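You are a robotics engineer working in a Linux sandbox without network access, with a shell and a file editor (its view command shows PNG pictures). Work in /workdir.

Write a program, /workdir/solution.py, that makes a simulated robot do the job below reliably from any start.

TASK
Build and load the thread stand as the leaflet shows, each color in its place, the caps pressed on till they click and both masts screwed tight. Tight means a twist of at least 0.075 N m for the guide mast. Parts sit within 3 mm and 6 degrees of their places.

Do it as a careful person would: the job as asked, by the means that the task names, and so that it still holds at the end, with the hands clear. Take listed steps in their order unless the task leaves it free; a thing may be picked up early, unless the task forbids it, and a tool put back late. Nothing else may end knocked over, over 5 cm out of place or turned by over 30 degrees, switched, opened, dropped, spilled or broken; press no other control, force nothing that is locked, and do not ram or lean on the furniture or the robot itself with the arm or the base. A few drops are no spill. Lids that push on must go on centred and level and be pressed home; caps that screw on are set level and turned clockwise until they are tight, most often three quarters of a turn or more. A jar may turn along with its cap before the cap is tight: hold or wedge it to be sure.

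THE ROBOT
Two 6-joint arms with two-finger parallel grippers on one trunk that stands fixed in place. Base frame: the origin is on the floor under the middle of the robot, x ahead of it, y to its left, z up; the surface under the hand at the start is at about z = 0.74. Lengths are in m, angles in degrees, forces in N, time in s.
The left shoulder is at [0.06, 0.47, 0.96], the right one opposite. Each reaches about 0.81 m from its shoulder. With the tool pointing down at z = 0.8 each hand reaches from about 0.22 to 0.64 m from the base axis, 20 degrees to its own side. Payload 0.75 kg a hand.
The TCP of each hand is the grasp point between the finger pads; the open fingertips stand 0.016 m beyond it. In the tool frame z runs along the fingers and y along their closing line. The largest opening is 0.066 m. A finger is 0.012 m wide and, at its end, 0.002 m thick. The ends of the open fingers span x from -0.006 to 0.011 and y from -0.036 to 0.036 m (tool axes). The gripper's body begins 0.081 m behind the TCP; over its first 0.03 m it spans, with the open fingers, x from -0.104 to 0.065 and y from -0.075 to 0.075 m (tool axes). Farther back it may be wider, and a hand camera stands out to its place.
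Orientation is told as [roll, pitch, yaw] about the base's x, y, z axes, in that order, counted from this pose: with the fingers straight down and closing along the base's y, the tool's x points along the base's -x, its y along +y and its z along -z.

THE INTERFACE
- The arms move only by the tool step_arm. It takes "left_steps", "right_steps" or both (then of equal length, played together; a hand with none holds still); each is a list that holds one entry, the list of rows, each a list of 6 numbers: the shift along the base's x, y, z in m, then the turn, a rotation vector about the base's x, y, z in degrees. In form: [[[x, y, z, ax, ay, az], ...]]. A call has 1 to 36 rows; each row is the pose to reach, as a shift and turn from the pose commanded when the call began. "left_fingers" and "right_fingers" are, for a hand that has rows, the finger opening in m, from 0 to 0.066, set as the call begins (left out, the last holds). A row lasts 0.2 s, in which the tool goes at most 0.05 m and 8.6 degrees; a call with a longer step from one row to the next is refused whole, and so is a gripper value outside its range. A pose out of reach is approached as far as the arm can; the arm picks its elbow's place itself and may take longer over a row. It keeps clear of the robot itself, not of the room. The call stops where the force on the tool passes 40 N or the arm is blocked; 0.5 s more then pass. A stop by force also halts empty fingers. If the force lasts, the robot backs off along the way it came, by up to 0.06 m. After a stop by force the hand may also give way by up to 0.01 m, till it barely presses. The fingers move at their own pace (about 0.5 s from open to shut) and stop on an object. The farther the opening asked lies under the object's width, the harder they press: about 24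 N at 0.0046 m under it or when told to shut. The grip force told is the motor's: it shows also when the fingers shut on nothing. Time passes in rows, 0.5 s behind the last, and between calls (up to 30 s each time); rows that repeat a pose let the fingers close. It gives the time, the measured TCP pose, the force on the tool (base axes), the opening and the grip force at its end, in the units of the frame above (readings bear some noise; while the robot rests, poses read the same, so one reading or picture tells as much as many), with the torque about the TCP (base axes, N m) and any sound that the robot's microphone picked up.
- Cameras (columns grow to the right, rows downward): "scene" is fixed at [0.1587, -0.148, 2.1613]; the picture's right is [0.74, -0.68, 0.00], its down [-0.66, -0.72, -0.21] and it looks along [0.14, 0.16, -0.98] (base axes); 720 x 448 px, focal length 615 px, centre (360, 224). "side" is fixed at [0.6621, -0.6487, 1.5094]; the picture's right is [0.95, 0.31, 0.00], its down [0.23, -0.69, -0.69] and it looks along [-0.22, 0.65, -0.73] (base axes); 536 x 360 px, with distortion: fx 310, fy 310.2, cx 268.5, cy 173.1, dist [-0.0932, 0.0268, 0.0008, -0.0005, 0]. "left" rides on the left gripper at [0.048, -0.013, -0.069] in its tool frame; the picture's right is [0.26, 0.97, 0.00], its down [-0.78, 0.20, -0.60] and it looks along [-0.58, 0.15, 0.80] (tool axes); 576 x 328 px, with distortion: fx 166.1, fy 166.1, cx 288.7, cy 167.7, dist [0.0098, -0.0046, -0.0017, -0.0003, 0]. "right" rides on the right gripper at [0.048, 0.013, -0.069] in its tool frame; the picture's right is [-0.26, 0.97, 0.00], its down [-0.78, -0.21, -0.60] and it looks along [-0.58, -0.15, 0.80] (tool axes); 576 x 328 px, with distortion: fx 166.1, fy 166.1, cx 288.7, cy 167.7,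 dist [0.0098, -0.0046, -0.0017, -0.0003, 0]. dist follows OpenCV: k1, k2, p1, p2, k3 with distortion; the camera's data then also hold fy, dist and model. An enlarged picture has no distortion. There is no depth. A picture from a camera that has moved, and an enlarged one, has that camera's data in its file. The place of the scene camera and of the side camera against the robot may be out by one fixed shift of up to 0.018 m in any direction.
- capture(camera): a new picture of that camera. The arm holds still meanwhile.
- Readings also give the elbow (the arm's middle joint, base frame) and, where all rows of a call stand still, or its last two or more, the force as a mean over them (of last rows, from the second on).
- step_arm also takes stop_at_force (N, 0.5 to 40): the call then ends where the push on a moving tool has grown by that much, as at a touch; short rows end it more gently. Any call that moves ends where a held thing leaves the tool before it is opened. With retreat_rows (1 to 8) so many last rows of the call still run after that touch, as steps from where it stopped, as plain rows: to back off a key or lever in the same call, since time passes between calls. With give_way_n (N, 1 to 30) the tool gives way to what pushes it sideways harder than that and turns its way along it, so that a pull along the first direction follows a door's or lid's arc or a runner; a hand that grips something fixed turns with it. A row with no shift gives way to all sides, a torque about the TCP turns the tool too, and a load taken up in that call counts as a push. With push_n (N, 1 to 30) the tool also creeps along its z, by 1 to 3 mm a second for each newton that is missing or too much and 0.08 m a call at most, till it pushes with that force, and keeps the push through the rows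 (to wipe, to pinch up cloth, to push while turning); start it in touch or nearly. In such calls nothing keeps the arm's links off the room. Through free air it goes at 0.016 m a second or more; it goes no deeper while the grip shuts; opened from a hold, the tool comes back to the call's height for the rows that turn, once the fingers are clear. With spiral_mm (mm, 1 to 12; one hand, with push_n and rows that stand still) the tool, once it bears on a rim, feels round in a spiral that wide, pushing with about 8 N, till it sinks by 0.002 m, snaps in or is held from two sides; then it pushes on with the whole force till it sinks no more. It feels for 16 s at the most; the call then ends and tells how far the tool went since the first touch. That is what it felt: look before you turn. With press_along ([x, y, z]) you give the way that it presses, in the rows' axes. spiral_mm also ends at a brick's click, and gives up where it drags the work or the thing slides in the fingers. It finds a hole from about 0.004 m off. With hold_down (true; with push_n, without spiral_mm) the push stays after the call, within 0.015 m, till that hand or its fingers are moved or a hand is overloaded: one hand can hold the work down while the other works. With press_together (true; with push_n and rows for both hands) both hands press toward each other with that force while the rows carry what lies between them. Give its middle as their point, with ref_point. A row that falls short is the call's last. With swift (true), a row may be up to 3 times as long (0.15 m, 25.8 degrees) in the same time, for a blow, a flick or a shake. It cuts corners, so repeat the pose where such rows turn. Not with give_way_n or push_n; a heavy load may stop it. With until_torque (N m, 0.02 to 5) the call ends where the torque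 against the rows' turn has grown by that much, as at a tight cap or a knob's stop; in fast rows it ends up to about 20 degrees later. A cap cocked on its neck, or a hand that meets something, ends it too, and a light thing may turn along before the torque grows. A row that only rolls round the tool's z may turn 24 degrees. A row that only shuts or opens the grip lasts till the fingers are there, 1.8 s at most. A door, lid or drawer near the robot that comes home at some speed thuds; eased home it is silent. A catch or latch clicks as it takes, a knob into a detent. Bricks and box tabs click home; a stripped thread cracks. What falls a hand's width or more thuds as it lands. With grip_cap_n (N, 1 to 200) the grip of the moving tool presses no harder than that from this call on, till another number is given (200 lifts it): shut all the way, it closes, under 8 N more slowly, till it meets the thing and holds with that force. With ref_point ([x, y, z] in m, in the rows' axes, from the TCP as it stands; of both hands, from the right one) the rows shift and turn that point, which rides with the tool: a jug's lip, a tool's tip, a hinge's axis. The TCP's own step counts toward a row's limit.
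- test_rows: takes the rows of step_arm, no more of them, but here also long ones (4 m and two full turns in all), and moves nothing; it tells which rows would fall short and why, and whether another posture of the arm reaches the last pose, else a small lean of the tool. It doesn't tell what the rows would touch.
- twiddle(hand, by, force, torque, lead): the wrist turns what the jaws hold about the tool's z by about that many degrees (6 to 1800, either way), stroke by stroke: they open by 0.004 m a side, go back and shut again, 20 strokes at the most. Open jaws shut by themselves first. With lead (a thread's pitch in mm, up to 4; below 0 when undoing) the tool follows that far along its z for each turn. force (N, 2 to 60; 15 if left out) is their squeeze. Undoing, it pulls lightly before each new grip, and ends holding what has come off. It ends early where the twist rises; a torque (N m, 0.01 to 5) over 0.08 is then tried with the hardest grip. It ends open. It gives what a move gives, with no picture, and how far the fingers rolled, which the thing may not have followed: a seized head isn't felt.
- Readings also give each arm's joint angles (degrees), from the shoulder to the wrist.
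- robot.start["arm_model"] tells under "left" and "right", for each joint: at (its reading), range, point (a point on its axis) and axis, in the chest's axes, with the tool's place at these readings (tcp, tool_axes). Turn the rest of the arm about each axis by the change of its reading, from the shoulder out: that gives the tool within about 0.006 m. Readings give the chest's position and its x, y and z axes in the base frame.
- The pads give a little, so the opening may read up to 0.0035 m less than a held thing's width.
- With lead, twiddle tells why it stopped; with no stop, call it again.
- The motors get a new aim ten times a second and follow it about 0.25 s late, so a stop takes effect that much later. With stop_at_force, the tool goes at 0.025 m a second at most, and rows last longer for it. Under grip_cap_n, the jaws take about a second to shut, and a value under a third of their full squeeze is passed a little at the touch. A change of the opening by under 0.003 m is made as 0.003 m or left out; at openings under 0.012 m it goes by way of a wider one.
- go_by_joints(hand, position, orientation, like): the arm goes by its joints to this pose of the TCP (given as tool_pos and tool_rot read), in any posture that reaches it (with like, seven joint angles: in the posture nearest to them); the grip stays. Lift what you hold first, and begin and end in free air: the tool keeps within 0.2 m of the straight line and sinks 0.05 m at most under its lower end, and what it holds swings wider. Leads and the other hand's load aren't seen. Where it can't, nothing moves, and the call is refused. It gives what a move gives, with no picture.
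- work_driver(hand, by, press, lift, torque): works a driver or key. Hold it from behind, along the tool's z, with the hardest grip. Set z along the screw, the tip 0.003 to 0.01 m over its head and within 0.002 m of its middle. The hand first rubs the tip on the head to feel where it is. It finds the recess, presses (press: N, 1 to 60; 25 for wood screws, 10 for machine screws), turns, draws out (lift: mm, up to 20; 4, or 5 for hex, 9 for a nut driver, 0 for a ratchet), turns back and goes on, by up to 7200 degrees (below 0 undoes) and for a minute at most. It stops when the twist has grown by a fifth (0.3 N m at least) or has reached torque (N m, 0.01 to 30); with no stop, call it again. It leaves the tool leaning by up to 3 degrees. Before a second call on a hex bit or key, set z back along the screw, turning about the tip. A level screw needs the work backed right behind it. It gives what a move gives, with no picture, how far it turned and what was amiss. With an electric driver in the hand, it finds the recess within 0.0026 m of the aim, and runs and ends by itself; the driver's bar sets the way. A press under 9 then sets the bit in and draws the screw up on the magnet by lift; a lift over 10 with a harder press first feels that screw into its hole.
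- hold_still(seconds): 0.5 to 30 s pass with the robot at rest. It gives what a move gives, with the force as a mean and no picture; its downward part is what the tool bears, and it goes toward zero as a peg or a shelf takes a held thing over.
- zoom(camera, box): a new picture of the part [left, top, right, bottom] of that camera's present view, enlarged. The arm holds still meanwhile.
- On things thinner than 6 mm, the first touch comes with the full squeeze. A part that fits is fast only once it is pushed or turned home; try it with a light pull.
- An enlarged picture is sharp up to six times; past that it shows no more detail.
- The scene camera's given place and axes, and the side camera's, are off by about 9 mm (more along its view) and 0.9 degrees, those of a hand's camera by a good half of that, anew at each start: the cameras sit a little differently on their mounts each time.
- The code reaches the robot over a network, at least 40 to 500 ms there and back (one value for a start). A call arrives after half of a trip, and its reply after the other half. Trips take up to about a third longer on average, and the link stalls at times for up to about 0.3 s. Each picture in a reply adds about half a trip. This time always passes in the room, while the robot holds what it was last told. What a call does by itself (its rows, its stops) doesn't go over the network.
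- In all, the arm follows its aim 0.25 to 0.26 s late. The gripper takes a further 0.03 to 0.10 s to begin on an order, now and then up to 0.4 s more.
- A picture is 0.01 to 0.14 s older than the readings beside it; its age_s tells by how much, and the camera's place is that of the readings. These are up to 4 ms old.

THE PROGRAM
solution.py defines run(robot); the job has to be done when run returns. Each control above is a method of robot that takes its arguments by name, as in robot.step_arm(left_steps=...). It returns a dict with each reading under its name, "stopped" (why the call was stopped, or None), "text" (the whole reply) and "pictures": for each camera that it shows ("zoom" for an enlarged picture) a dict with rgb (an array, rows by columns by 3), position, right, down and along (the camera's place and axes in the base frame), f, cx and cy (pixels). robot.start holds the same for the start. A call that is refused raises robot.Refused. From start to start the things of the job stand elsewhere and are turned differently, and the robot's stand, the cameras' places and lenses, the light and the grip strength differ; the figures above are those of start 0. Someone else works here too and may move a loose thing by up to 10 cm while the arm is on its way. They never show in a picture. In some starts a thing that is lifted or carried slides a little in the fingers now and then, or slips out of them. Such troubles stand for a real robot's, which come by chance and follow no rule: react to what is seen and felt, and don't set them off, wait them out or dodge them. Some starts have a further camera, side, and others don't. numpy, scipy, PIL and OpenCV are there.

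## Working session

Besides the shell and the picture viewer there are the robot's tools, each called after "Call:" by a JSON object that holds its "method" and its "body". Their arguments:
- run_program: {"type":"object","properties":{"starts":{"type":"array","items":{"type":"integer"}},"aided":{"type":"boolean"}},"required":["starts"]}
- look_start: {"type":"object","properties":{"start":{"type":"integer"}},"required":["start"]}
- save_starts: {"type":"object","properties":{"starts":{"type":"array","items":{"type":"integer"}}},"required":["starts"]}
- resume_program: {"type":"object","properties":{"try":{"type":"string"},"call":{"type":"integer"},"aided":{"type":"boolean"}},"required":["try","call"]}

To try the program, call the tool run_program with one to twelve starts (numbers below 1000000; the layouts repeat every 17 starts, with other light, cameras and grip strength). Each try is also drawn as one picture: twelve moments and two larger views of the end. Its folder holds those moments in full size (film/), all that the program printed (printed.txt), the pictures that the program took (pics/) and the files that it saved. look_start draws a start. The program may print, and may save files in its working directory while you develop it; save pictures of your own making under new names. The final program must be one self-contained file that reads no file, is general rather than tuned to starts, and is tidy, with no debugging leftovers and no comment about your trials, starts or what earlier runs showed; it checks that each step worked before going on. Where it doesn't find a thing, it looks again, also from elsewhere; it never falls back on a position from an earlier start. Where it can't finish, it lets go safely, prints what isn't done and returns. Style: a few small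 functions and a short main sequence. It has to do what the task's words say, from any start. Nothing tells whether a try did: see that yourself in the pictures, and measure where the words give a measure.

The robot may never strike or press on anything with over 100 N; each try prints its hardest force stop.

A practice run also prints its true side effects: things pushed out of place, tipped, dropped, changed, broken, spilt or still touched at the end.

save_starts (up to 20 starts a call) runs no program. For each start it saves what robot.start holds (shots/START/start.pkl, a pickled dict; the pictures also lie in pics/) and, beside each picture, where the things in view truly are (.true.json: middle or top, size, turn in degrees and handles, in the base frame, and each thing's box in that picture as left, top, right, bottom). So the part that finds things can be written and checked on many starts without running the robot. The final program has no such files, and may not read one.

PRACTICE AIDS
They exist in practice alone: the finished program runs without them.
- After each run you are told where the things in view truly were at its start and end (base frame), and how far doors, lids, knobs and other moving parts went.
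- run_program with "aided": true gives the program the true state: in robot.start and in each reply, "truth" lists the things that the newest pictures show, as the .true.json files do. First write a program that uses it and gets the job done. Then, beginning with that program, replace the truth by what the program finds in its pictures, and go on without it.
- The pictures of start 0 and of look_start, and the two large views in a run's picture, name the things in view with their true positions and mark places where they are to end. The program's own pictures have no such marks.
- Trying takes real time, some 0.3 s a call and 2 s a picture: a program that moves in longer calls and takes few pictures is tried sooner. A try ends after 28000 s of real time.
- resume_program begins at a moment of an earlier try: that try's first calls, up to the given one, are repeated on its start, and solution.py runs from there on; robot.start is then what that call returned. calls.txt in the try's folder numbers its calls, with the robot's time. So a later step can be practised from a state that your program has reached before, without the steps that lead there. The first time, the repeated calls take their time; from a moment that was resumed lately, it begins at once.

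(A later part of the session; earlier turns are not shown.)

```bash
cd /workdir; ls; wc -l src/*; ls dev; ls runs | tail -20
```

```text
dev
pics
runs
shots
solution.py
src
start0
  215 src/10_geometry.py
   50 src/20_parts.py
   70 src/30_kinematics.py
  142 src/40_vision.py
  186 src/50_world.py
  123 src/60_robot.py
  107 src/65_motion.py
  176 src/66_survey.py
  128 src/68_look.py
  158 src/70_plan.py
  107 src/75_handle.py
   85 src/77_fasten.py
  120 src/80_job.py
 1667 total
build.py
bundle.py
ck.py
core.py
dims.py
layout0.pkl
layout1.pkl
layout10.pkl
layout11.pkl
layout12.pkl
layout13.pkl
layout14.pkl
layout15.pkl
layout16.pkl
layout2.pkl
layout3.pkl
layout4.pkl
layout5.pkl
layout6.pkl
layout7.pkl
layout8.pkl
layout9.pkl
lib0.py
maps.py
mont.py
pics.py
plan_all.py
replay.py
sw_truth
sweep_all.py
t_cap.py
t_close.py
t_collect.py
t_jit.py
t_mast.py
t_pin.py
t_prep.py
t_reach.py
t_swing.py
t_torque.py
trace.py
vis0.py
027_start22
028_start22
029_start34
029_start35
029_start39
029_start41
030_start35
031_start35
032_start35
033_start45
033_start47
033_start48
033_start50
033_start51
033_start55
033_start56
033_start60
034_start45
035_start47
036_start45
```

```bash
cd /workdir; cat src/66_survey* src/80_job*
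```

```text
# ---------------------------------------------------------------- finding things from above

CELL, CELLS, CORNER = 2 * MM, (380, 720), np.array([0.2, -0.72])
# For each kind, in the order in which they are sought: how many lie on the table, how their colour stands out,
# and the least score that counts as finding one.
Sought = namedtuple('Sought', 'count cue least')
SOUGHT = {'base': Sought(1, 'large', 0.92), 'leaflet': Sought(1, 'large', 0.9), 'guide': Sought(1, 'pale', 1.1),
          'block': Sought(1, None, 0.8), 'seat': Sought(3, 'pale', 1.0), 'reel': Sought(2, 'pale', 1.0),
          'cone': Sought(3, 'odd', 0.92), 'cap': Sought(2, 'orange', 1.0), 'bobbin': Sought(1, 'pale', 1.1),
          'mast': Sought(2, 'pale', 0.88), 'cone pin': Sought(0, 'odd', 0.95), 'spool pin': Sought(0, 'odd', 0.95)}


def mosaic(rig, camera):
    """A camera's whole view at three times its resolution."""
    lens = rig.lens[camera]
    whole = {key: 3 * lens[key] for key in ('f', 'cx', 'cy')}
    height, width = lens['rgb'].shape[:2]
    rgb = np.zeros((3 * height, 3 * width, 3), np.uint8)
    for i, j in np.ndindex(3, 3):
        corners = [max(i * width // 3 - 2, 0), max(j * height // 3 - 2, 0),
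                   min((i + 1) * width // 3 + 2, width), min((j + 1) * height // 3 + 2, height)]
        tile = rig.robot.zoom(camera=camera, box=corners)['pictures']['zoom']
        k = whole['f'] / tile['f']
        M = np.array([[k, 0, whole['cx'] - 0.5 - k * (tile['cx'] - 0.5)], [0, k, whole['cy'] - 0.5 - k * (tile['cy'] - 0.5)]])
        cv2.warpAffine(tile['rgb'], M, rgb.shape[1::-1], rgb, borderMode=cv2.BORDER_TRANSPARENT)
    return view_of(camera, {**whole, 'rgb': rgb})


def resting(kind, known=None):
    """The poses in which a thing may rest on the table, with its middle over the origin.

    One that was known in a pose before may have fallen since, or else has about kept its way.
    """
    shape, floor = SHAPES[kind], TABLE + (REST_TOP * MM if kind == 'guide' else 0)
    span, step = {'leaflet': 40, 'guide': 90}.get(kind, 180) * DEG, 4 * MM / shape.radius
    yaws = np.arange(-span, span, step)
    if kind in ROUND:
        lying = min((about(1, a * DEG) for a in np.arange(90, 135, 0.5)),
                    key=lambda R: R[2] @ shape.middle - (shape.points @ R[2]).min())
        ways = [np.eye(3)] * ('pin' not in kind and (kind != 'mast' or known is not None))
        ways += [about(2, yaw) @ lying for yaw in yaws if kind == 'mast' or known is not None]
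    elif known is None or kind == 'guide':
        ways = [about(2, yaw) for yaw in yaws]
    else:
        ways = [about(2, yaw_of(known) + yaw) for yaw in yaws if abs(yaw) < 50 * DEG]
    return [frame([*-(R @ shape.middle)[:2], floor - (shape.points @ R[2]).min()], R) for R in ways]


class Scan:
    """Slides the shapes of things over the table, as one view shows it."""

    def __init__(self, view, world):
        self.world = world
        self.view = View(view.camera, cv2.pyrDown(view.rgb), view.f / 2, view.centre / 2)
        hue = np.uint8(np.clip(self.view.hue() * 200 + 128, 1, 255))
        middle = self.sample(hue, TABLE)[75:250, 110:610]
        wood, around = np.median(middle[middle.all(2)], 0), np.dstack([cv2.medianBlur(h, 61) for h in cv2.split(hue)])
        change = hue - np.float32(around)
        colours = {'large': norm(hue - wood, axis=2), 'odd': norm(change, axis=2), 'orange': change[..., 0]}
        self.cues = {name: np.uint8(np.clip(2 * strength, 0, 64)) for name, strength in colours.items()}
        self.cues['pale'] = cv2.subtract(self.cues['odd'], self.cues['orange'])
        self.cues.update(wood=64 - self.cues['large'], ground=64 - self.cues['odd'])
        tensor, axes = edge_tensor(self.view.lab, 1), self.back()[:2, :2]
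        for way, a in enumerate(np.arange(12) * np.pi / 12):
            self.cues[way] = np.uint8(np.minimum(across(tensor, np.float32(unit(axes @ [-np.sin(a), np.cos(a)]))), 8) * 8)
        self.free = np.ones(hue.shape[:2], np.uint8)

    def back(self):
        return inv(self.world.camera(self.view.camera))

    def sample(self, image, height):
        """The image as it falls on the grid at this height."""
        K = np.c_[np.eye(3, 2) * self.view.f, np.r_[self.view.centre, 1]]
        H = K @ self.back()[:3] @ np.c_[[0, CELL, 0, 0], [CELL, 0, 0, 0], np.r_[CORNER, height, 1]]
        before = np.add.outer(np.arange(CELLS[0]) * H[2, 1], np.arange(CELLS[1]) * H[2, 0]) + H[2, 2] > 0
        return (cv2.warpPerspective(image, H, CELLS[::-1], flags=cv2.INTER_NEAREST | cv2.WARP_INVERSE_MAP).T * before.T).T

    def cover(self, shape, pose):
        """Leaves out what a known thing accounts for."""
        for points in shape.surfaces:
            seen = put(self.back() @ pose, points)
            if (seen[:, 2] > 0.01).any():
                hull = cv2.convexHull(self.view.pixels(seen[seen[:, 2] > 0.01]).astype(np.int32))
                cv2.fillConvexPoly(self.free, hull, 0)
                cv2.polylines(self.free, [hull], True, 0, 2)

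    def is_free(self, shape, pose):
        uv = self.view.pixels(put(self.back() @ pose, shape.points))
        u, v = uv[self.view.shows(uv)].astype(int).T
        return len(u) > 0 and self.free[v, u].mean() > 0.6

    def table(self):
        """Points of the table's top, well within its edges."""
        wood = cv2.morphologyEx(np.uint8(self.sample(self.cues['wood'], TABLE) > 26), cv2.MORPH_OPEN, np.ones((9, 9)))
        _, labels, stats, _ = cv2.connectedComponentsWithStats(wood)
        hull = cv2.convexHull(cv2.findNonZero(np.uint8(labels == 1 + stats[1:, 4].argmax())))
        inner = cv2.erode(cv2.fillConvexPoly(0 * wood, hull, 1), np.ones((41, 41)), borderValue=0)
        return np.insert(CORNER + np.argwhere(inner[::20, ::20]) * 20 * CELL, 2, TABLE, 1)

    def candidates(self, kind, rests, count):
        """Merit and pose of the best few places for a thing that lies in one of the poses rests."""
        @lru_cache(80)
        def layer(cue, height):
            return np.uint16(self.sample(self.cues[cue] * (cue in ('wood', 'ground') or self.free), height))

        (nx, ny), best, which = CELLS, np.zeros(CELLS, np.uint16), np.zeros(CELLS, int)
        for i, rest in enumerate(rests):
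            merit, tests = np.zeros_like(best), probes(kind, rest)
            for (x, y, z), cue in tests:
                dx, dy = round(x / CELL), round(y / CELL)
                merit[max(-dx, 0):nx - max(dx, 0), max(-dy, 0):ny - max(dy, 0)] += \
                    layer(cue, round(z / 0.008) * 0.008)[max(dx, 0):nx + min(dx, 0), max(dy, 0):ny + min(dy, 0)]
            np.putmask(which, merit > best, i)
            np.maximum(best, merit, best)
        peaks = np.argwhere((best == cv2.dilate(best, np.ones((13, 13)))) & (best > 0))
        peaks = peaks[np.argsort(best[tuple(peaks.T)])[::-1][:count]]
        return [(best[i, j] / len(tests) / 64, frame([*CORNER + np.array([i, j]) * CELL, 0]) @ rests[which[i, j]])
                for i, j in peaks]


def probes(kind, rest):
    """Points of a thing in this pose, each with what shows there from above: an edge's way, the thing or the ground."""
    shape, cue = SHAPES[kind], SOUGHT[kind].cue
    some = lambda rows, count: np.random.default_rng(0).choice(rows[rows[:, 2] < TABLE + 0.1], count)
    points, tangents = shape.edges(put(inv(rest), 9 * UP), 3 * MM)
    points, tangents = put(rest, points), tangents @ rest[:3, :3].T
    ways = np.round(np.arctan2(tangents[:, 1], tangents[:, 0]) / np.pi * 12) % 12
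    tests = [(p[:3], p[3]) for p in some(np.c_[points, ways], 70)]
    if cue:
        tests += [(p, cue) for p in some(put(rest, shape.points * ([0.6, 0.6, 1] if kind in ROUND else 1)), 40)]
    if kind in ('mast', 'leaflet', 'cone pin', 'spool pin'):
        beside = np.vstack([points + 5 * MM * np.cross(tangents, side * UP) for side in (1, -1)])
        beside = beside[shape.distance(put(inv(rest), beside)) > 4 * MM]
        tests += [(p, 'wood' if cue == 'large' else 'ground') for p in some(beside, 30)]
    return tests


def on_top(world, camera, shape, pose):
    """The pose, lifted along the line of sight if that meets the base before the table."""
    base, middle = world.all('base')[0], put(pose, shape.middle)
    way = world.camera(camera)[:3, 3] - middle
    way *= BASE_TOP * MM / way[2]
    over = not world.is_lost(base) and (abs(put(inv(world.pose(base)), middle + way)[:2]) < base.shape.half[:2]).all()
    return frame(way * over) @ pose


def sweep(world, view):
    """Seeks the lost things in the view, the plainest first."""
    scan, first = Scan(view, world), world.table is None
    for hand in SIDE:
        scan.cover(world.hand_shape(hand), world.tool(hand))
    for thing in world.things:
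        if not world.is_lost(thing) and thing.kind != 'base':
            scan.cover(thing.shape, world.pose(thing))
    for margin in (0.12, 0):
        for kind in dict.fromkeys(t.kind for t in world.lost()):
            seekers, shape, fits = [t for t in world.lost() if t.kind == kind], SHAPES[kind], []
            for merit, pose in scan.candidates(kind, resting(kind, None if first else seekers[0].pose), 2 * len(seekers) + 3):
                pose = on_top(world, view.camera, shape, pose)
                near = covariance(spread(3, 20 if kind == 'base' else 3, 1, 1.5), inv(pose) @ frame(put(pose, shape.middle)))
                part = view.around(put(scan.back() @ pose, shape.points))
                x, _, share = fit(part, shape, scan.back() @ pose, near, world.hiders(view.camera))
                shift = put(pose @ twist(x), shape.middle) - put(pose, shape.middle)
                fits.append((merit + share / 2, frame(shift * [1, 1, 0]) @ pose, near, part))
            trace('scan', kind, '|' + ','.join('%.0f' % (100 * f[0]) for f in fits))  # DEV
            for score, pose, near, part in sorted(fits, key=lambda f: -f[0]):
                if seekers and score > SOUGHT[kind].least + margin and scan.is_free(shape, pose):
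                    thing = seekers.pop()
                    level = kind not in ('mast', 'guide') if first else kind in ('base', 'block', 'leaflet')
                    world.reset(thing, pose)
                    world.loosen(thing, world.doubt(thing, spread(100, 0.2, 0.1, 20) if level else spread(100, 5, 2, 20)))
                    world.see(part, thing, 0, near=near)
                    scan.cover(shape, world.pose(thing))
    if first:
        world.table = put(scan.back(), scan.table())


# ---------------------------------------------------------------- the job

def recover(rig, thing):
    """Draws the hands back and finds out where things are."""
    world = rig.world
    if thing.carrier in SIDE and not holds(rig, thing.carrier, thing):
        world.reset(thing, frame([0, 0, -1]))
    for hand in SIDE:
        if thing.carrier != hand and world.width[hand] < (GRIPS[thing.kind][2] - 3) * MM:
            rig.fingers(hand, GRIPS[thing.kind][2] * MM)
    survey(rig, [thing] if thing.pose[2, 3] == -1 else [])


def advance(rig, thing, site, fasten):
    """Takes the thing up, or puts it in its site or at a stop on the way there."""
    world = rig.world
    hold, goal = Planner(world, thing).next_leg(site)
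    trace('== leg', thing, hold.hand, 'cost %.1f' % hold.cost, 'goal' if goal is site else 'stop', 'held' if thing.carrier in SIDE else '', 't%.0f' % rig.reading['clock'])  # DEV
    if thing.carrier in SIDE:
        lower(rig, thing, hold, goal)
    else:
        engaged = fasten and thing.carrier is site.host
        take(rig, thing, hold)
        if not engaged:
            rise(rig, hold.hand, 35 * MM)
            look(rig, hold.hand, [thing])
            return
    if fasten and goal is site:
        fasten(rig, hold.hand, thing, site)
    let_go(rig, hold.hand, thing, goal)
    thing.done = goal is site


def bring(rig, thing, site, fasten=None):
    """Gets the thing into its site, and tries again after a mishap."""
    rig.sounds, mishap = '', False
    for _ in range(10):
        try:
            if mishap:
                recover(rig, thing)
            mishap = False
            advance(rig, thing, site, fasten)
        except Failed as trouble:
            print(f'Trying again, as {trouble}.')
            mishap = True
        if thing.done:
            return
    raise Failed(f'the {thing} could not be put in its place')


def clear_way(rig, guide, site):
    """Lays the guide down elsewhere if the masts would bar the way to it."""
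    world, every = rig.world, grips('guide', False)
    masts = [(Shape(Lathe([(15, 0), (15, 180)])), Site(site.host, xy, 0, BASE_TOP).pose(world)) for xy in MAST_STUDS]
    now, later = Planner(world, guide), Planner(world, guide, masts)
    if not later.easiest(every, world.pose(guide)):
        starts, ends = now.easiest(every, world.pose(guide), count=16), later.fitting(every, site, 8)
        legs = list(later.detours(starts, ends, later.stops(site, False), np.inf))
        if legs:
            bring(rig, guide, min(legs, key=lambda leg: leg[0])[2])
            guide.done = False


def furnish(world):
    """Adds what stands in or under the things that were found."""
    block, guide = world.all('block')[0], world.all('guide')[0]
    for kind, holes in BLOCK_HOLES.items():
        for xy in holes:
            pin = world.add(kind, frame(np.r_[xy, 6] * MM), block)
            world.loosen(pin, world.doubt(pin, spread(1, 0.5, 2)))
    world.add('rests', world.pose(guide))


def nearest(world, kind, site):
    """The loose thing of this kind that is nearest to the site."""
    goal = site.pose(world)[:3, 3]
    return min((t for t in world.all(kind) if not t.done), key=lambda t: norm(world.pose(t)[:3, 3] - goal))


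def prepare(rig):
    world = rig.world
    survey(rig, [world.add(kind, frame([0, 0, -1])) for kind, count in COUNTS.items() for _ in range(count)])
    furnish(world)
    for hand in ('right', 'left'):
        calibrate(rig, hand)
    for kind in HUES:
        tell_colours(rig, kind)


def fill(rig, kind, sites, colours=None, fasten=None):
    """Brings a thing of the kind to each site, beginning with the site that is farthest from where they lie."""
    world, placed = rig.world, {}
    middle = np.mean([world.pose(t)[:3, 3] for t in world.all(kind)], 0)
    for i in np.argsort([-norm(site.pose(world)[:3, 3] - middle) for site in sites]):
        placed[i] = next(t for t in world.all(kind) if t.colour == colours[i]) if colours else nearest(world, kind, sites[i])
        bring(rig, placed[i], sites[i], fasten)
    return [placed[i] for i in range(len(sites))]


def run(robot):
    rig = Rig(robot)
    prepare(rig)
    base = rig.world.all('base')[0]
    pins = fill(rig, 'cone pin', [Site(base, xy, BASE_TOP, PIN_FOOT) for xy in CONE_HOLES])
    fill(rig, 'seat', [Site(pin, (0, 0), 90, 13) for pin in pins])
    fill(rig, 'cone', [Site(pin, (0, 0), 90, 17) for pin in pins], ('red', 'yellow', 'blue'))
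    pins = fill(rig, 'spool pin', [Site(base, xy, BASE_TOP, PIN_FOOT) for xy in SPOOL_HOLES])
    fill(rig, 'reel', [Site(pin, (0, 0), 76, 13) for pin in pins], ('green', 'pink'))
    fill(rig, 'cap', [Site(pin, (0, 0), 76, 65, 3) for pin in pins], fasten=click_on)
    fill(rig, 'bobbin', [Site(base, BOBBIN_STUD, 38, BASE_TOP, 8)])
    checkpoint(rig, 'masts')  # DEV
    top = Site(base, (35, 0), 195, 181)
    clear_way(rig, rig.world.all('guide')[0], top)
    fill(rig, 'mast', [Site(base, xy, 35, BASE_TOP, 5) for xy in MAST_STUDS], fasten=screw)
    checkpoint(rig, 'guide')  # DEV
    fill(rig, 'guide', [top])
    for hand in SIDE:
        park(rig, hand)
```

```bash
cd /workdir; cat src/10_geometry.py src/20_parts.py src/30_kinematics.py
```

```text
"""Builds and loads the thread stand.

Edge models of the parts are fitted to enlarged pictures. One Kalman filter turns these fits into the
places of all things and into the errors of the arms and cameras; the arms are steered by that estimate.
"""
import heapq
from collections import namedtuple
from functools import cached_property, lru_cache
from itertools import permutations, product

import cv2
import numpy as np
from scipy.spatial.transform import Rotation

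MM, DEG = 0.001, np.pi / 180
TABLE = 0.74
UP = np.array([0.0, 0.0, 1.0])
norm = np.linalg.norm


class Failed(Exception):
    """A step didn't work."""


# ---------------------------------------------------------------- frames and solids

def frame(p=(0, 0, 0), R=np.eye(3)):
    T = np.eye(4)
    T[:3, :3], T[:3, 3] = R, p
    return T


def inv(T):
    return frame(-T[:3, :3].T @ T[:3, 3], T[:3, :3].T)


def put(T, points):
    return np.asarray(points) @ T[:3, :3].T + T[:3, 3]


def turn(vector):
    return cv2.Rodrigues(np.asarray(vector, float))[0]


def twist(x):
    return frame(x[:3], turn(x[3:6]))


def untwist(T):
    return np.r_[T[:3, 3], Rotation.from_matrix(T[:3, :3]).as_rotvec()]


def unit(v):
    return v / (norm(v, axis=-1, keepdims=True) + 1e-12)


def raised(T, height):
    return frame([0, 0, height]) @ T


def yaw_of(T):
    return np.arctan2(-T[0, 1], T[1, 1])


def jacobian(f, x, columns=None, step=1e-5):
    value = f(x)
    J = np.zeros((len(value), len(x)))
    for i in range(len(x)) if columns is None else columns:
        nudged = x.copy()
        nudged[i] += step
        J[:, i] = (f(nudged) - value) / step
    return value, J


def circle(r, z, gap):
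    a = np.linspace(0, 2 * np.pi, max(10, int(2 * np.pi * r / gap)), endpoint=False)
    return np.c_[r * np.cos(a), r * np.sin(a), z + 0 * a, -np.sin(a), np.cos(a), 0 * a]


class Lathe:
    """A solid turned about z, from its (radius, height) profile in mm, with bores (radius, height, chamfer)."""

    def __init__(self, profile, bores=(), at=(0, 0, 0)):
        self.profile, self.bores = np.reshape(profile, (-1, 2)) * MM, np.reshape(bores, (-1, 3)) * MM
        self.at = np.array(at) * MM
        bands = np.c_[self.profile[:-1], self.profile[1:]]
        self.bands = bands[bands[:, 3] > bands[:, 1]]

    def edges(self, eye, gap):
        """Points and tangents of its circles and of its outline as seen from eye."""
        eye = eye - self.at
        found = [circle(r, z, gap) for r, z in self.profile]
        for r, z, chamfer in self.bores:
            mouth, throat = circle(r + abs(chamfer), z, gap), circle(r, z - chamfer, gap)
            throat[:, :3] += (eye - throat[:, :3]) * chamfer / (eye[2] - z + chamfer + 1e-9)
            found += [mouth, throat[norm(throat[:, :2], axis=1) < r + 0.7 * abs(chamfer)]]
        for r0, z0, r1, z1 in self.bands:
            cos = (r0 + (r1 - r0) / (z1 - z0) * (eye[2] - z0)) / (norm(eye[:2]) + 1e-9)
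            if abs(cos) < 1 and z1 - z0 > 0.7 * gap:
                for a in np.arctan2(eye[1], eye[0]) + np.arccos(cos) * np.array([1, -1]):
                    out = np.array([np.cos(a), np.sin(a), 0])
                    found.append(along(r0 * out + z0 * UP, r1 * out + z1 * UP, gap))
        return np.vstack(found) + np.r_[self.at, 0, 0, 0]

    def hides(self, eye, points, grow):
        """Which of the points lie behind it."""
        d, p = eye - points + 1e-9, points - self.at
        r0, z0, r1, z1 = self.bands.T[:, :, None]
        ta, tb = (z0 - grow - p[:, 2]) / d[:, 2], (z1 + grow - p[:, 2]) / d[:, 2]
        first, last = np.maximum(np.minimum(ta, tb), 0), np.minimum(np.maximum(ta, tb), 1)
        slope = (r1 - r0) / (z1 - z0)
        r, dr = r0 + grow + slope * (p[:, 2] - z0), slope * d[:, 2]
        a = d[:, 0] ** 2 + d[:, 1] ** 2 - dr ** 2
        b = p[:, 0] * d[:, 0] + p[:, 1] * d[:, 1] - r * dr
        c = p[:, 0] ** 2 + p[:, 1] ** 2 - r ** 2
        nearest = np.clip(-b / np.maximum(a, 1e-12), first, np.maximum(first, last))
        inside = np.min([a * t * t + 2 * b * t + c for t in (first, last, nearest)], 0) < 0
        return ((first < last) & inside).any(0)

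    def distance(self, points):
        p = points - self.at
        r0, z0, r1, z1 = self.bands.T[:, :, None]
        z = np.clip(p[:, 2], z0, z1)
        out = np.hypot(p[:, 0], p[:, 1]) - r0 - (r1 - r0) * (z - z0) / (z1 - z0)
        return np.hypot(np.maximum(out, 0), p[:, 2] - z).min(0, initial=1.0)

    def surface(self, gap):
        rings = [np.zeros((0, 3))]
        for r0, z0, r1, z1 in self.bands:
            a = np.linspace(0, 2 * np.pi, max(6, int(2 * np.pi * r0 / gap)), endpoint=False)
            for t in np.linspace(0, 1, 2 + int((z1 - z0) / gap)):
                r = r0 + t * (r1 - r0)
                rings.append(np.c_[r * np.cos(a), r * np.sin(a), z0 + t * (z1 - z0) + 0 * a])
        return np.vstack(rings) + self.at


class Wedge:
    """A solid between two upright rectangles (x0, x1, y0, y1, z) in mm."""

    def __init__(self, low, high):
        self.corners = np.array([[[[x, y, e[4]] for x in e[:2]] for y in e[2:4]] for e in (low, high)]) * MM
        faces = [np.take(self.corners, side, axis) for axis in range(3) for side in range(2)]
        normals = unit(np.array([np.cross(f[1, 1] - f[0, 0], f[1, 0] - f[0, 1]) for f in faces]))
        middles = np.array([f.mean((0, 1)) for f in faces])
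        self.normals = normals * np.sign(((middles - middles.mean(0)) * normals).sum(1))[:, None]
        self.offsets = (self.normals * middles).sum(1)

    def edges(self, eye, gap):
        ends = [np.moveaxis(self.corners, axis, 2).reshape(4, 2, 3) for axis in range(3)]
        return np.vstack([along(a, b, 1.5 * gap) for a, b in np.vstack(ends)])

    def hides(self, eye, points, grow):
        rate = (eye - points) @ self.normals.T + 1e-12
        t = (self.offsets + grow - points @ self.normals.T) / rate
        return np.where(rate < 0, t, 0).max(1, initial=0) < np.where(rate > 0, t, 1).min(1, initial=1)

    def distance(self, points):
        return norm(np.maximum(points @ self.normals.T - self.offsets, 0), axis=1)

    def surface(self, gap):
        grid = self.corners
        for axis in range(3):
            a, b = np.split(grid, 2, axis)
            steps = np.linspace(0, 1, 2 + int(norm(b - a, axis=-1).max() / gap))
            grid = np.concatenate([a + t * (b - a) for t in steps], axis)
        shell = np.ones(grid.shape[:3], bool)
        shell[1:-1, 1:-1, 1:-1] = False
        return grid[shell]


def box(x0, x1, y0, y1, z0, z1):
    return Wedge((x0, x1, y0, y1, z0), (x0, x1, y0, y1, z1))


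def along(a, b, gap):
    n = max(1, int(norm(b - a) / gap + 0.3))
    return np.c_[a + np.outer((np.arange(n) + 0.5) / n, b - a), np.tile(unit(b - a), (n, 1))]


class Shape:
    """A union of solids."""

    def __init__(self, *solids):
        self.solids, self.surfaces = solids, [s.surface(9 * MM) for s in solids]
        self.points = np.vstack(self.surfaces)
        self.middle, self.half = (self.points.max(0) + self.points.min(0)) / 2, np.ptp(self.points, axis=0) / 2
        self.radius = norm(self.points - self.middle, axis=1).max() + 2 * MM

    def hides(self, eye, points, grow=-0.15 * MM):
        hidden = ((self.middle - eye) @ unit(points - eye).T).clip(0) ** 2 > norm(self.middle - eye) ** 2 - self.radius ** 2
        if hidden.any():
            hidden[hidden] = np.any([s.hides(eye, points[hidden], grow) for s in self.solids], 0)
        return hidden

    def edges(self, eye, gap):
        found = np.vstack([s.edges(eye, gap) for s in self.solids])
        found = found[~self.hides(eye, found[:, :3])]
        return found[:, :3], found[:, 3:]

    def distance(self, points):
        return np.min([s.distance(points) for s in self.solids], 0)


class Wire:
    """Bare edges, given by their ends in mm."""

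    def __init__(self, lines):
        self.lines = np.array(lines) * MM
        self.points = self.lines.reshape(-1, 3)
        self.middle = self.points.mean(0)

    def edges(self, eye, gap):
        found = np.vstack([along(a, b, gap) for a, b in self.lines])
        return found[:, :3], found[:, 3:]


# ---------------------------------------------------------------- the parts, each with its origin under its middle

BASE_TOP, REST_TOP, PIN_FOOT = 21, 12, 8
CONE_HOLES = [(35, 70), (35, 0), (35, -70)]
SPOOL_HOLES = [(-35, 70), (-35, -70)]
MAST_STUDS = [(35, 128), (35, -128)]
BOBBIN_STUD = (-35, 0)
BLOCK_HOLES = {'cone pin': [(25, 50), (25, 0), (25, -50)], 'spool pin': [(-25, 25), (-25, -25)]}

SHAPES = {
    'base': Shape(box(-69.8, 69.8, -149.8, 149.8, 1.8, BASE_TOP - 0.2),
                  *[Lathe([], [(4.2, BASE_TOP, 1.2)], (x, y, 0)) for x, y in CONE_HOLES + SPOOL_HOLES],
                  *[Lathe([(3, 0), (3, 13), (2, 14)], at=(x, y, BASE_TOP)) for x, y in MAST_STUDS],
                  Lathe([(2.8, 0), (2.8, 16), (1.8, 17)], at=(*BOBBIN_STUD, BASE_TOP))),
    'block': Shape(box(-50, 50, -75, 75, 0, 24),
                   *[Lathe([], [(5.6, 24, 0)], (x, y, 0)) for holes in BLOCK_HOLES.values() for x, y in holes]),
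    'cone pin': Shape(Lathe([(2.8, 0), (4, 1.2), (4, 88.8), (2.8, 90)])),
    'spool pin': Shape(Lathe([(2.8, 0), (4, 1.2), (4, 65), (3, 65), (3, 75), (2, 76)])),
    'seat': Shape(Lathe([(23, 0), (23, 4), (12.5, 4), (8.85, 32)], [(4.25, 32, 0)])),
    'cone': Shape(Lathe([(21.4, 0), (21.6, 3.8), (16.5, 59.6), (13, 65), (8.65, 65), (8.05, 70)], [(5.85, 70, 0)])),
    'reel': Shape(Lathe([(17, 0), (17, 3), (15.7, 3), (15.7, 47), (17, 47), (17, 50)], [(4.3, 50, 1)])),
    'cap': Shape(Lathe([(18, 0), (18, 3), (8.5, 3), (8.5, 15), (7.5, 16)], [(3.2, 16, 0)])),
    'bobbin': Shape(Lathe([(10.4, 0), (10.4, 0.8), (9.3, 0.8), (9.3, 10.9), (10.4, 10.9), (10.4, 11.7)], [(3.1, 11.7, 1)])),
    'mast': Shape(Lathe([(16, 0), (16, 13.4), (7, 18.8), (7, 160), (4, 160), (4, 173), (3, 174)], [(3.3, 0, -1)])),
    'guide': Shape(box(-11, 11, -142, 142, 0, 8.6), *[Lathe([], [(4.4, 8.6, 0.5)], (0, y, 0)) for _, y in MAST_STUDS],
                   *[Lathe([], [(2.85, 8.6, 0)], (0, y, 0)) for y in (-70, -35, 0, 35, 70)]),
    'rests': Shape(*[box(-30, 30, y - 7, y + 7, -REST_TOP, 0) for y in (95, -95)]),
    'leaflet': Shape(Wedge((0, 8, -215, 215, 0), (150, 158, -215, 215, 265))),
}
ROUND = ('cone pin', 'spool pin', 'seat', 'cone', 'reel', 'cap', 'bobbin', 'mast')

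OPEN = 0.066
PALM = [box(-22, 22, -75, 75, -101, -74), box(-42, 14, -27, 27, -150, -100), box(-30, 30, -40, 40, -215, -140),
        box(-160, -40, -26, 26, -138, -82), box(20, 65, -28, 28, -97, -68)]


def fingers(width, sides=(1, -1)):
    """The solids of the fingers at this opening, in the tool's frame."""
    half = width / MM / 2
    cuts = [(-22, 22, 7.5, 27, -76), (-29, 28, 7, 27, -53), (-23, 26, 5.5, 27, -38), (-2.5, 8.5, 0, 2, 16)]
    return [Wedge(*[(x0, x1, s * (half + y0), s * (half + y1), z) for x0, x1, y0, y1, z in pair])
            for s in sides for pair in zip(cuts, cuts[1:])]


def finger_edges(width):
    """The edges of the fingertips that the hand's own camera sees."""
    lines = [((-0.9, 0, 16), (8.9, 0, 16)), ((-0.9, 0, 16), (-9.5, 2.4, -8)), ((8.9, 2.1, 16), (13, 10.9, -4))]
    return Wire([[(x, s * (width / MM / 2 + y - 0.12), z) for x, y, z in line] for line in lines for s in (1, -1)])


# ---------------------------------------------------------------- kinematics

SIDE = {'left': 1, 'right': -1}
OTHER = {'left': 'right', 'right': 'left'}
SHOULDER = {hand: np.array([0.06, 0.47 * side, 0.96]) for hand, side in SIDE.items()}
UPPER, FOREARM, WRIST = np.array([0.06, 0, 0.3]), 0.3, 0.1997
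FLANGE = np.array([[0, 0, 1.0], [0, 1, 0], [-1, 0, 0]])
DOWN = np.diag([-1.0, 1, -1])
LIMITS = np.array([[-170, 170], [-95, 65], [28, 165], [-150, 150], [-98, 118], [-168, 168]]) * DEG

# An arm's errors: joint zeros, their passing changes, the shoulder's place, link lengths, the camera's seat.
ZEROS, DRIFT, STAND, LINKS, SEAT = slice(0, 6), slice(6, 12), slice(12, 18), slice(18, 20), slice(20, 26)
DRIFT_SPREAD = np.array([0.04, 0.05, 0.06, 0.15, 0.15, 0.15]) * DEG
ARM_SPREAD = np.r_[np.array([1, 1, 1.2, 3, 3, 3]) * DEG, DRIFT_SPREAD, [8 * MM] * 3, [0.3 * DEG] * 3,
                   [1.5 * MM] * 2, [5 * MM] * 3, [0.4 * DEG] * 3]
NO_ERRORS = np.zeros(len(ARM_SPREAD))


def about(axis, angle):
    return turn(np.eye(3)[axis] * angle)


def links(hand, q, errors=NO_ERRORS):
    """Elbow, wrist and tool pose at the joint readings q."""
    q = q + errors[ZEROS] + errors[DRIFT]
    R = turn(errors[STAND][3:]) @ about(2, q[0]) @ about(1, q[1])
    elbow = SHOULDER[hand] + errors[STAND][:3] + R @ (UPPER + errors[LINKS][0] * UP)
    R = R @ about(1, q[2] - np.pi / 2)
    wrist = elbow + R[:, 0] * (FOREARM + errors[LINKS][1])
    R = R @ about(0, q[3]) @ about(1, q[4]) @ about(0, q[5]) @ FLANGE
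    return elbow, wrist, frame(wrist + WRIST * R[:, 2], R)


def forward(hand, q, errors=NO_ERRORS):
    return links(hand, q, errors)[2]


def backward(hand, T, errors=NO_ERRORS, near=np.zeros(6)):
    """The joint readings, nearest to near, for one or many tool poses; the arm is stretched if they are too far."""
    T = inv(frame(SHOULDER[hand] + errors[STAND][:3], turn(errors[STAND][3:]))) @ T
    x, y, z = (T[..., :3, 3] - WRIST * T[..., :3, 2]).T
    elbow, forearm = UPPER + errors[LINKS][0] * UP, FOREARM + errors[LINKS][1]
    upper, crank = norm(elbow), np.arctan2(elbow[0], elbow[2])
    bend = np.arccos(np.clip((x * x + y * y + z * z - upper ** 2 - forearm ** 2) / (2 * upper * forearm), -1, 0.972))
    waist = np.arctan2(y, x)
    lean = np.arctan2(np.hypot(x, y), z) - np.arctan2(forearm * np.sin(bend), upper + forearm * np.cos(bend))
    back = Rotation.from_euler('yz', np.array([lean + bend - np.pi / 2, waist]).T).inv().as_matrix()
    M = np.moveaxis(back @ T[..., :3, :3] @ FLANGE.T, (-2, -1), (0, 1))
    q = [waist, lean - crank, bend + crank, np.arctan2(M[1, 0], -M[2, 0]), np.arccos(np.clip(M[0, 0], -1, 1)),
         np.arctan2(M[0, 1], M[0, 2])]
    q = np.array(q).T
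    q, flipped = [(v - errors[ZEROS] - errors[DRIFT] + np.pi) % (2 * np.pi) - np.pi
                  for v in (q, q * [1, 1, 1, 1, -1, 1] + [0, 0, 0, np.pi, 0, np.pi])]
    return np.where((norm(q - near, axis=-1) <= norm(flipped - near, axis=-1))[..., None], q, flipped)


def joint_room(q):
    """How far the joints are from their limits, and the wrist from lying straight."""
    return np.minimum(np.minimum(q - LIMITS[:, 0], LIMITS[:, 1] - q).min(-1), abs(q[..., 4]) - 7 * DEG)


def leaning(heading, tilt):
    """The tool's axes when it leans by tilt from straight down toward the heading."""
    return about(2, heading) @ about(1, -tilt) @ DOWN


def bearing(hand, p):
    return np.arctan2(p[1] - SHOULDER[hand][1], p[0] - SHOULDER[hand][0])
```

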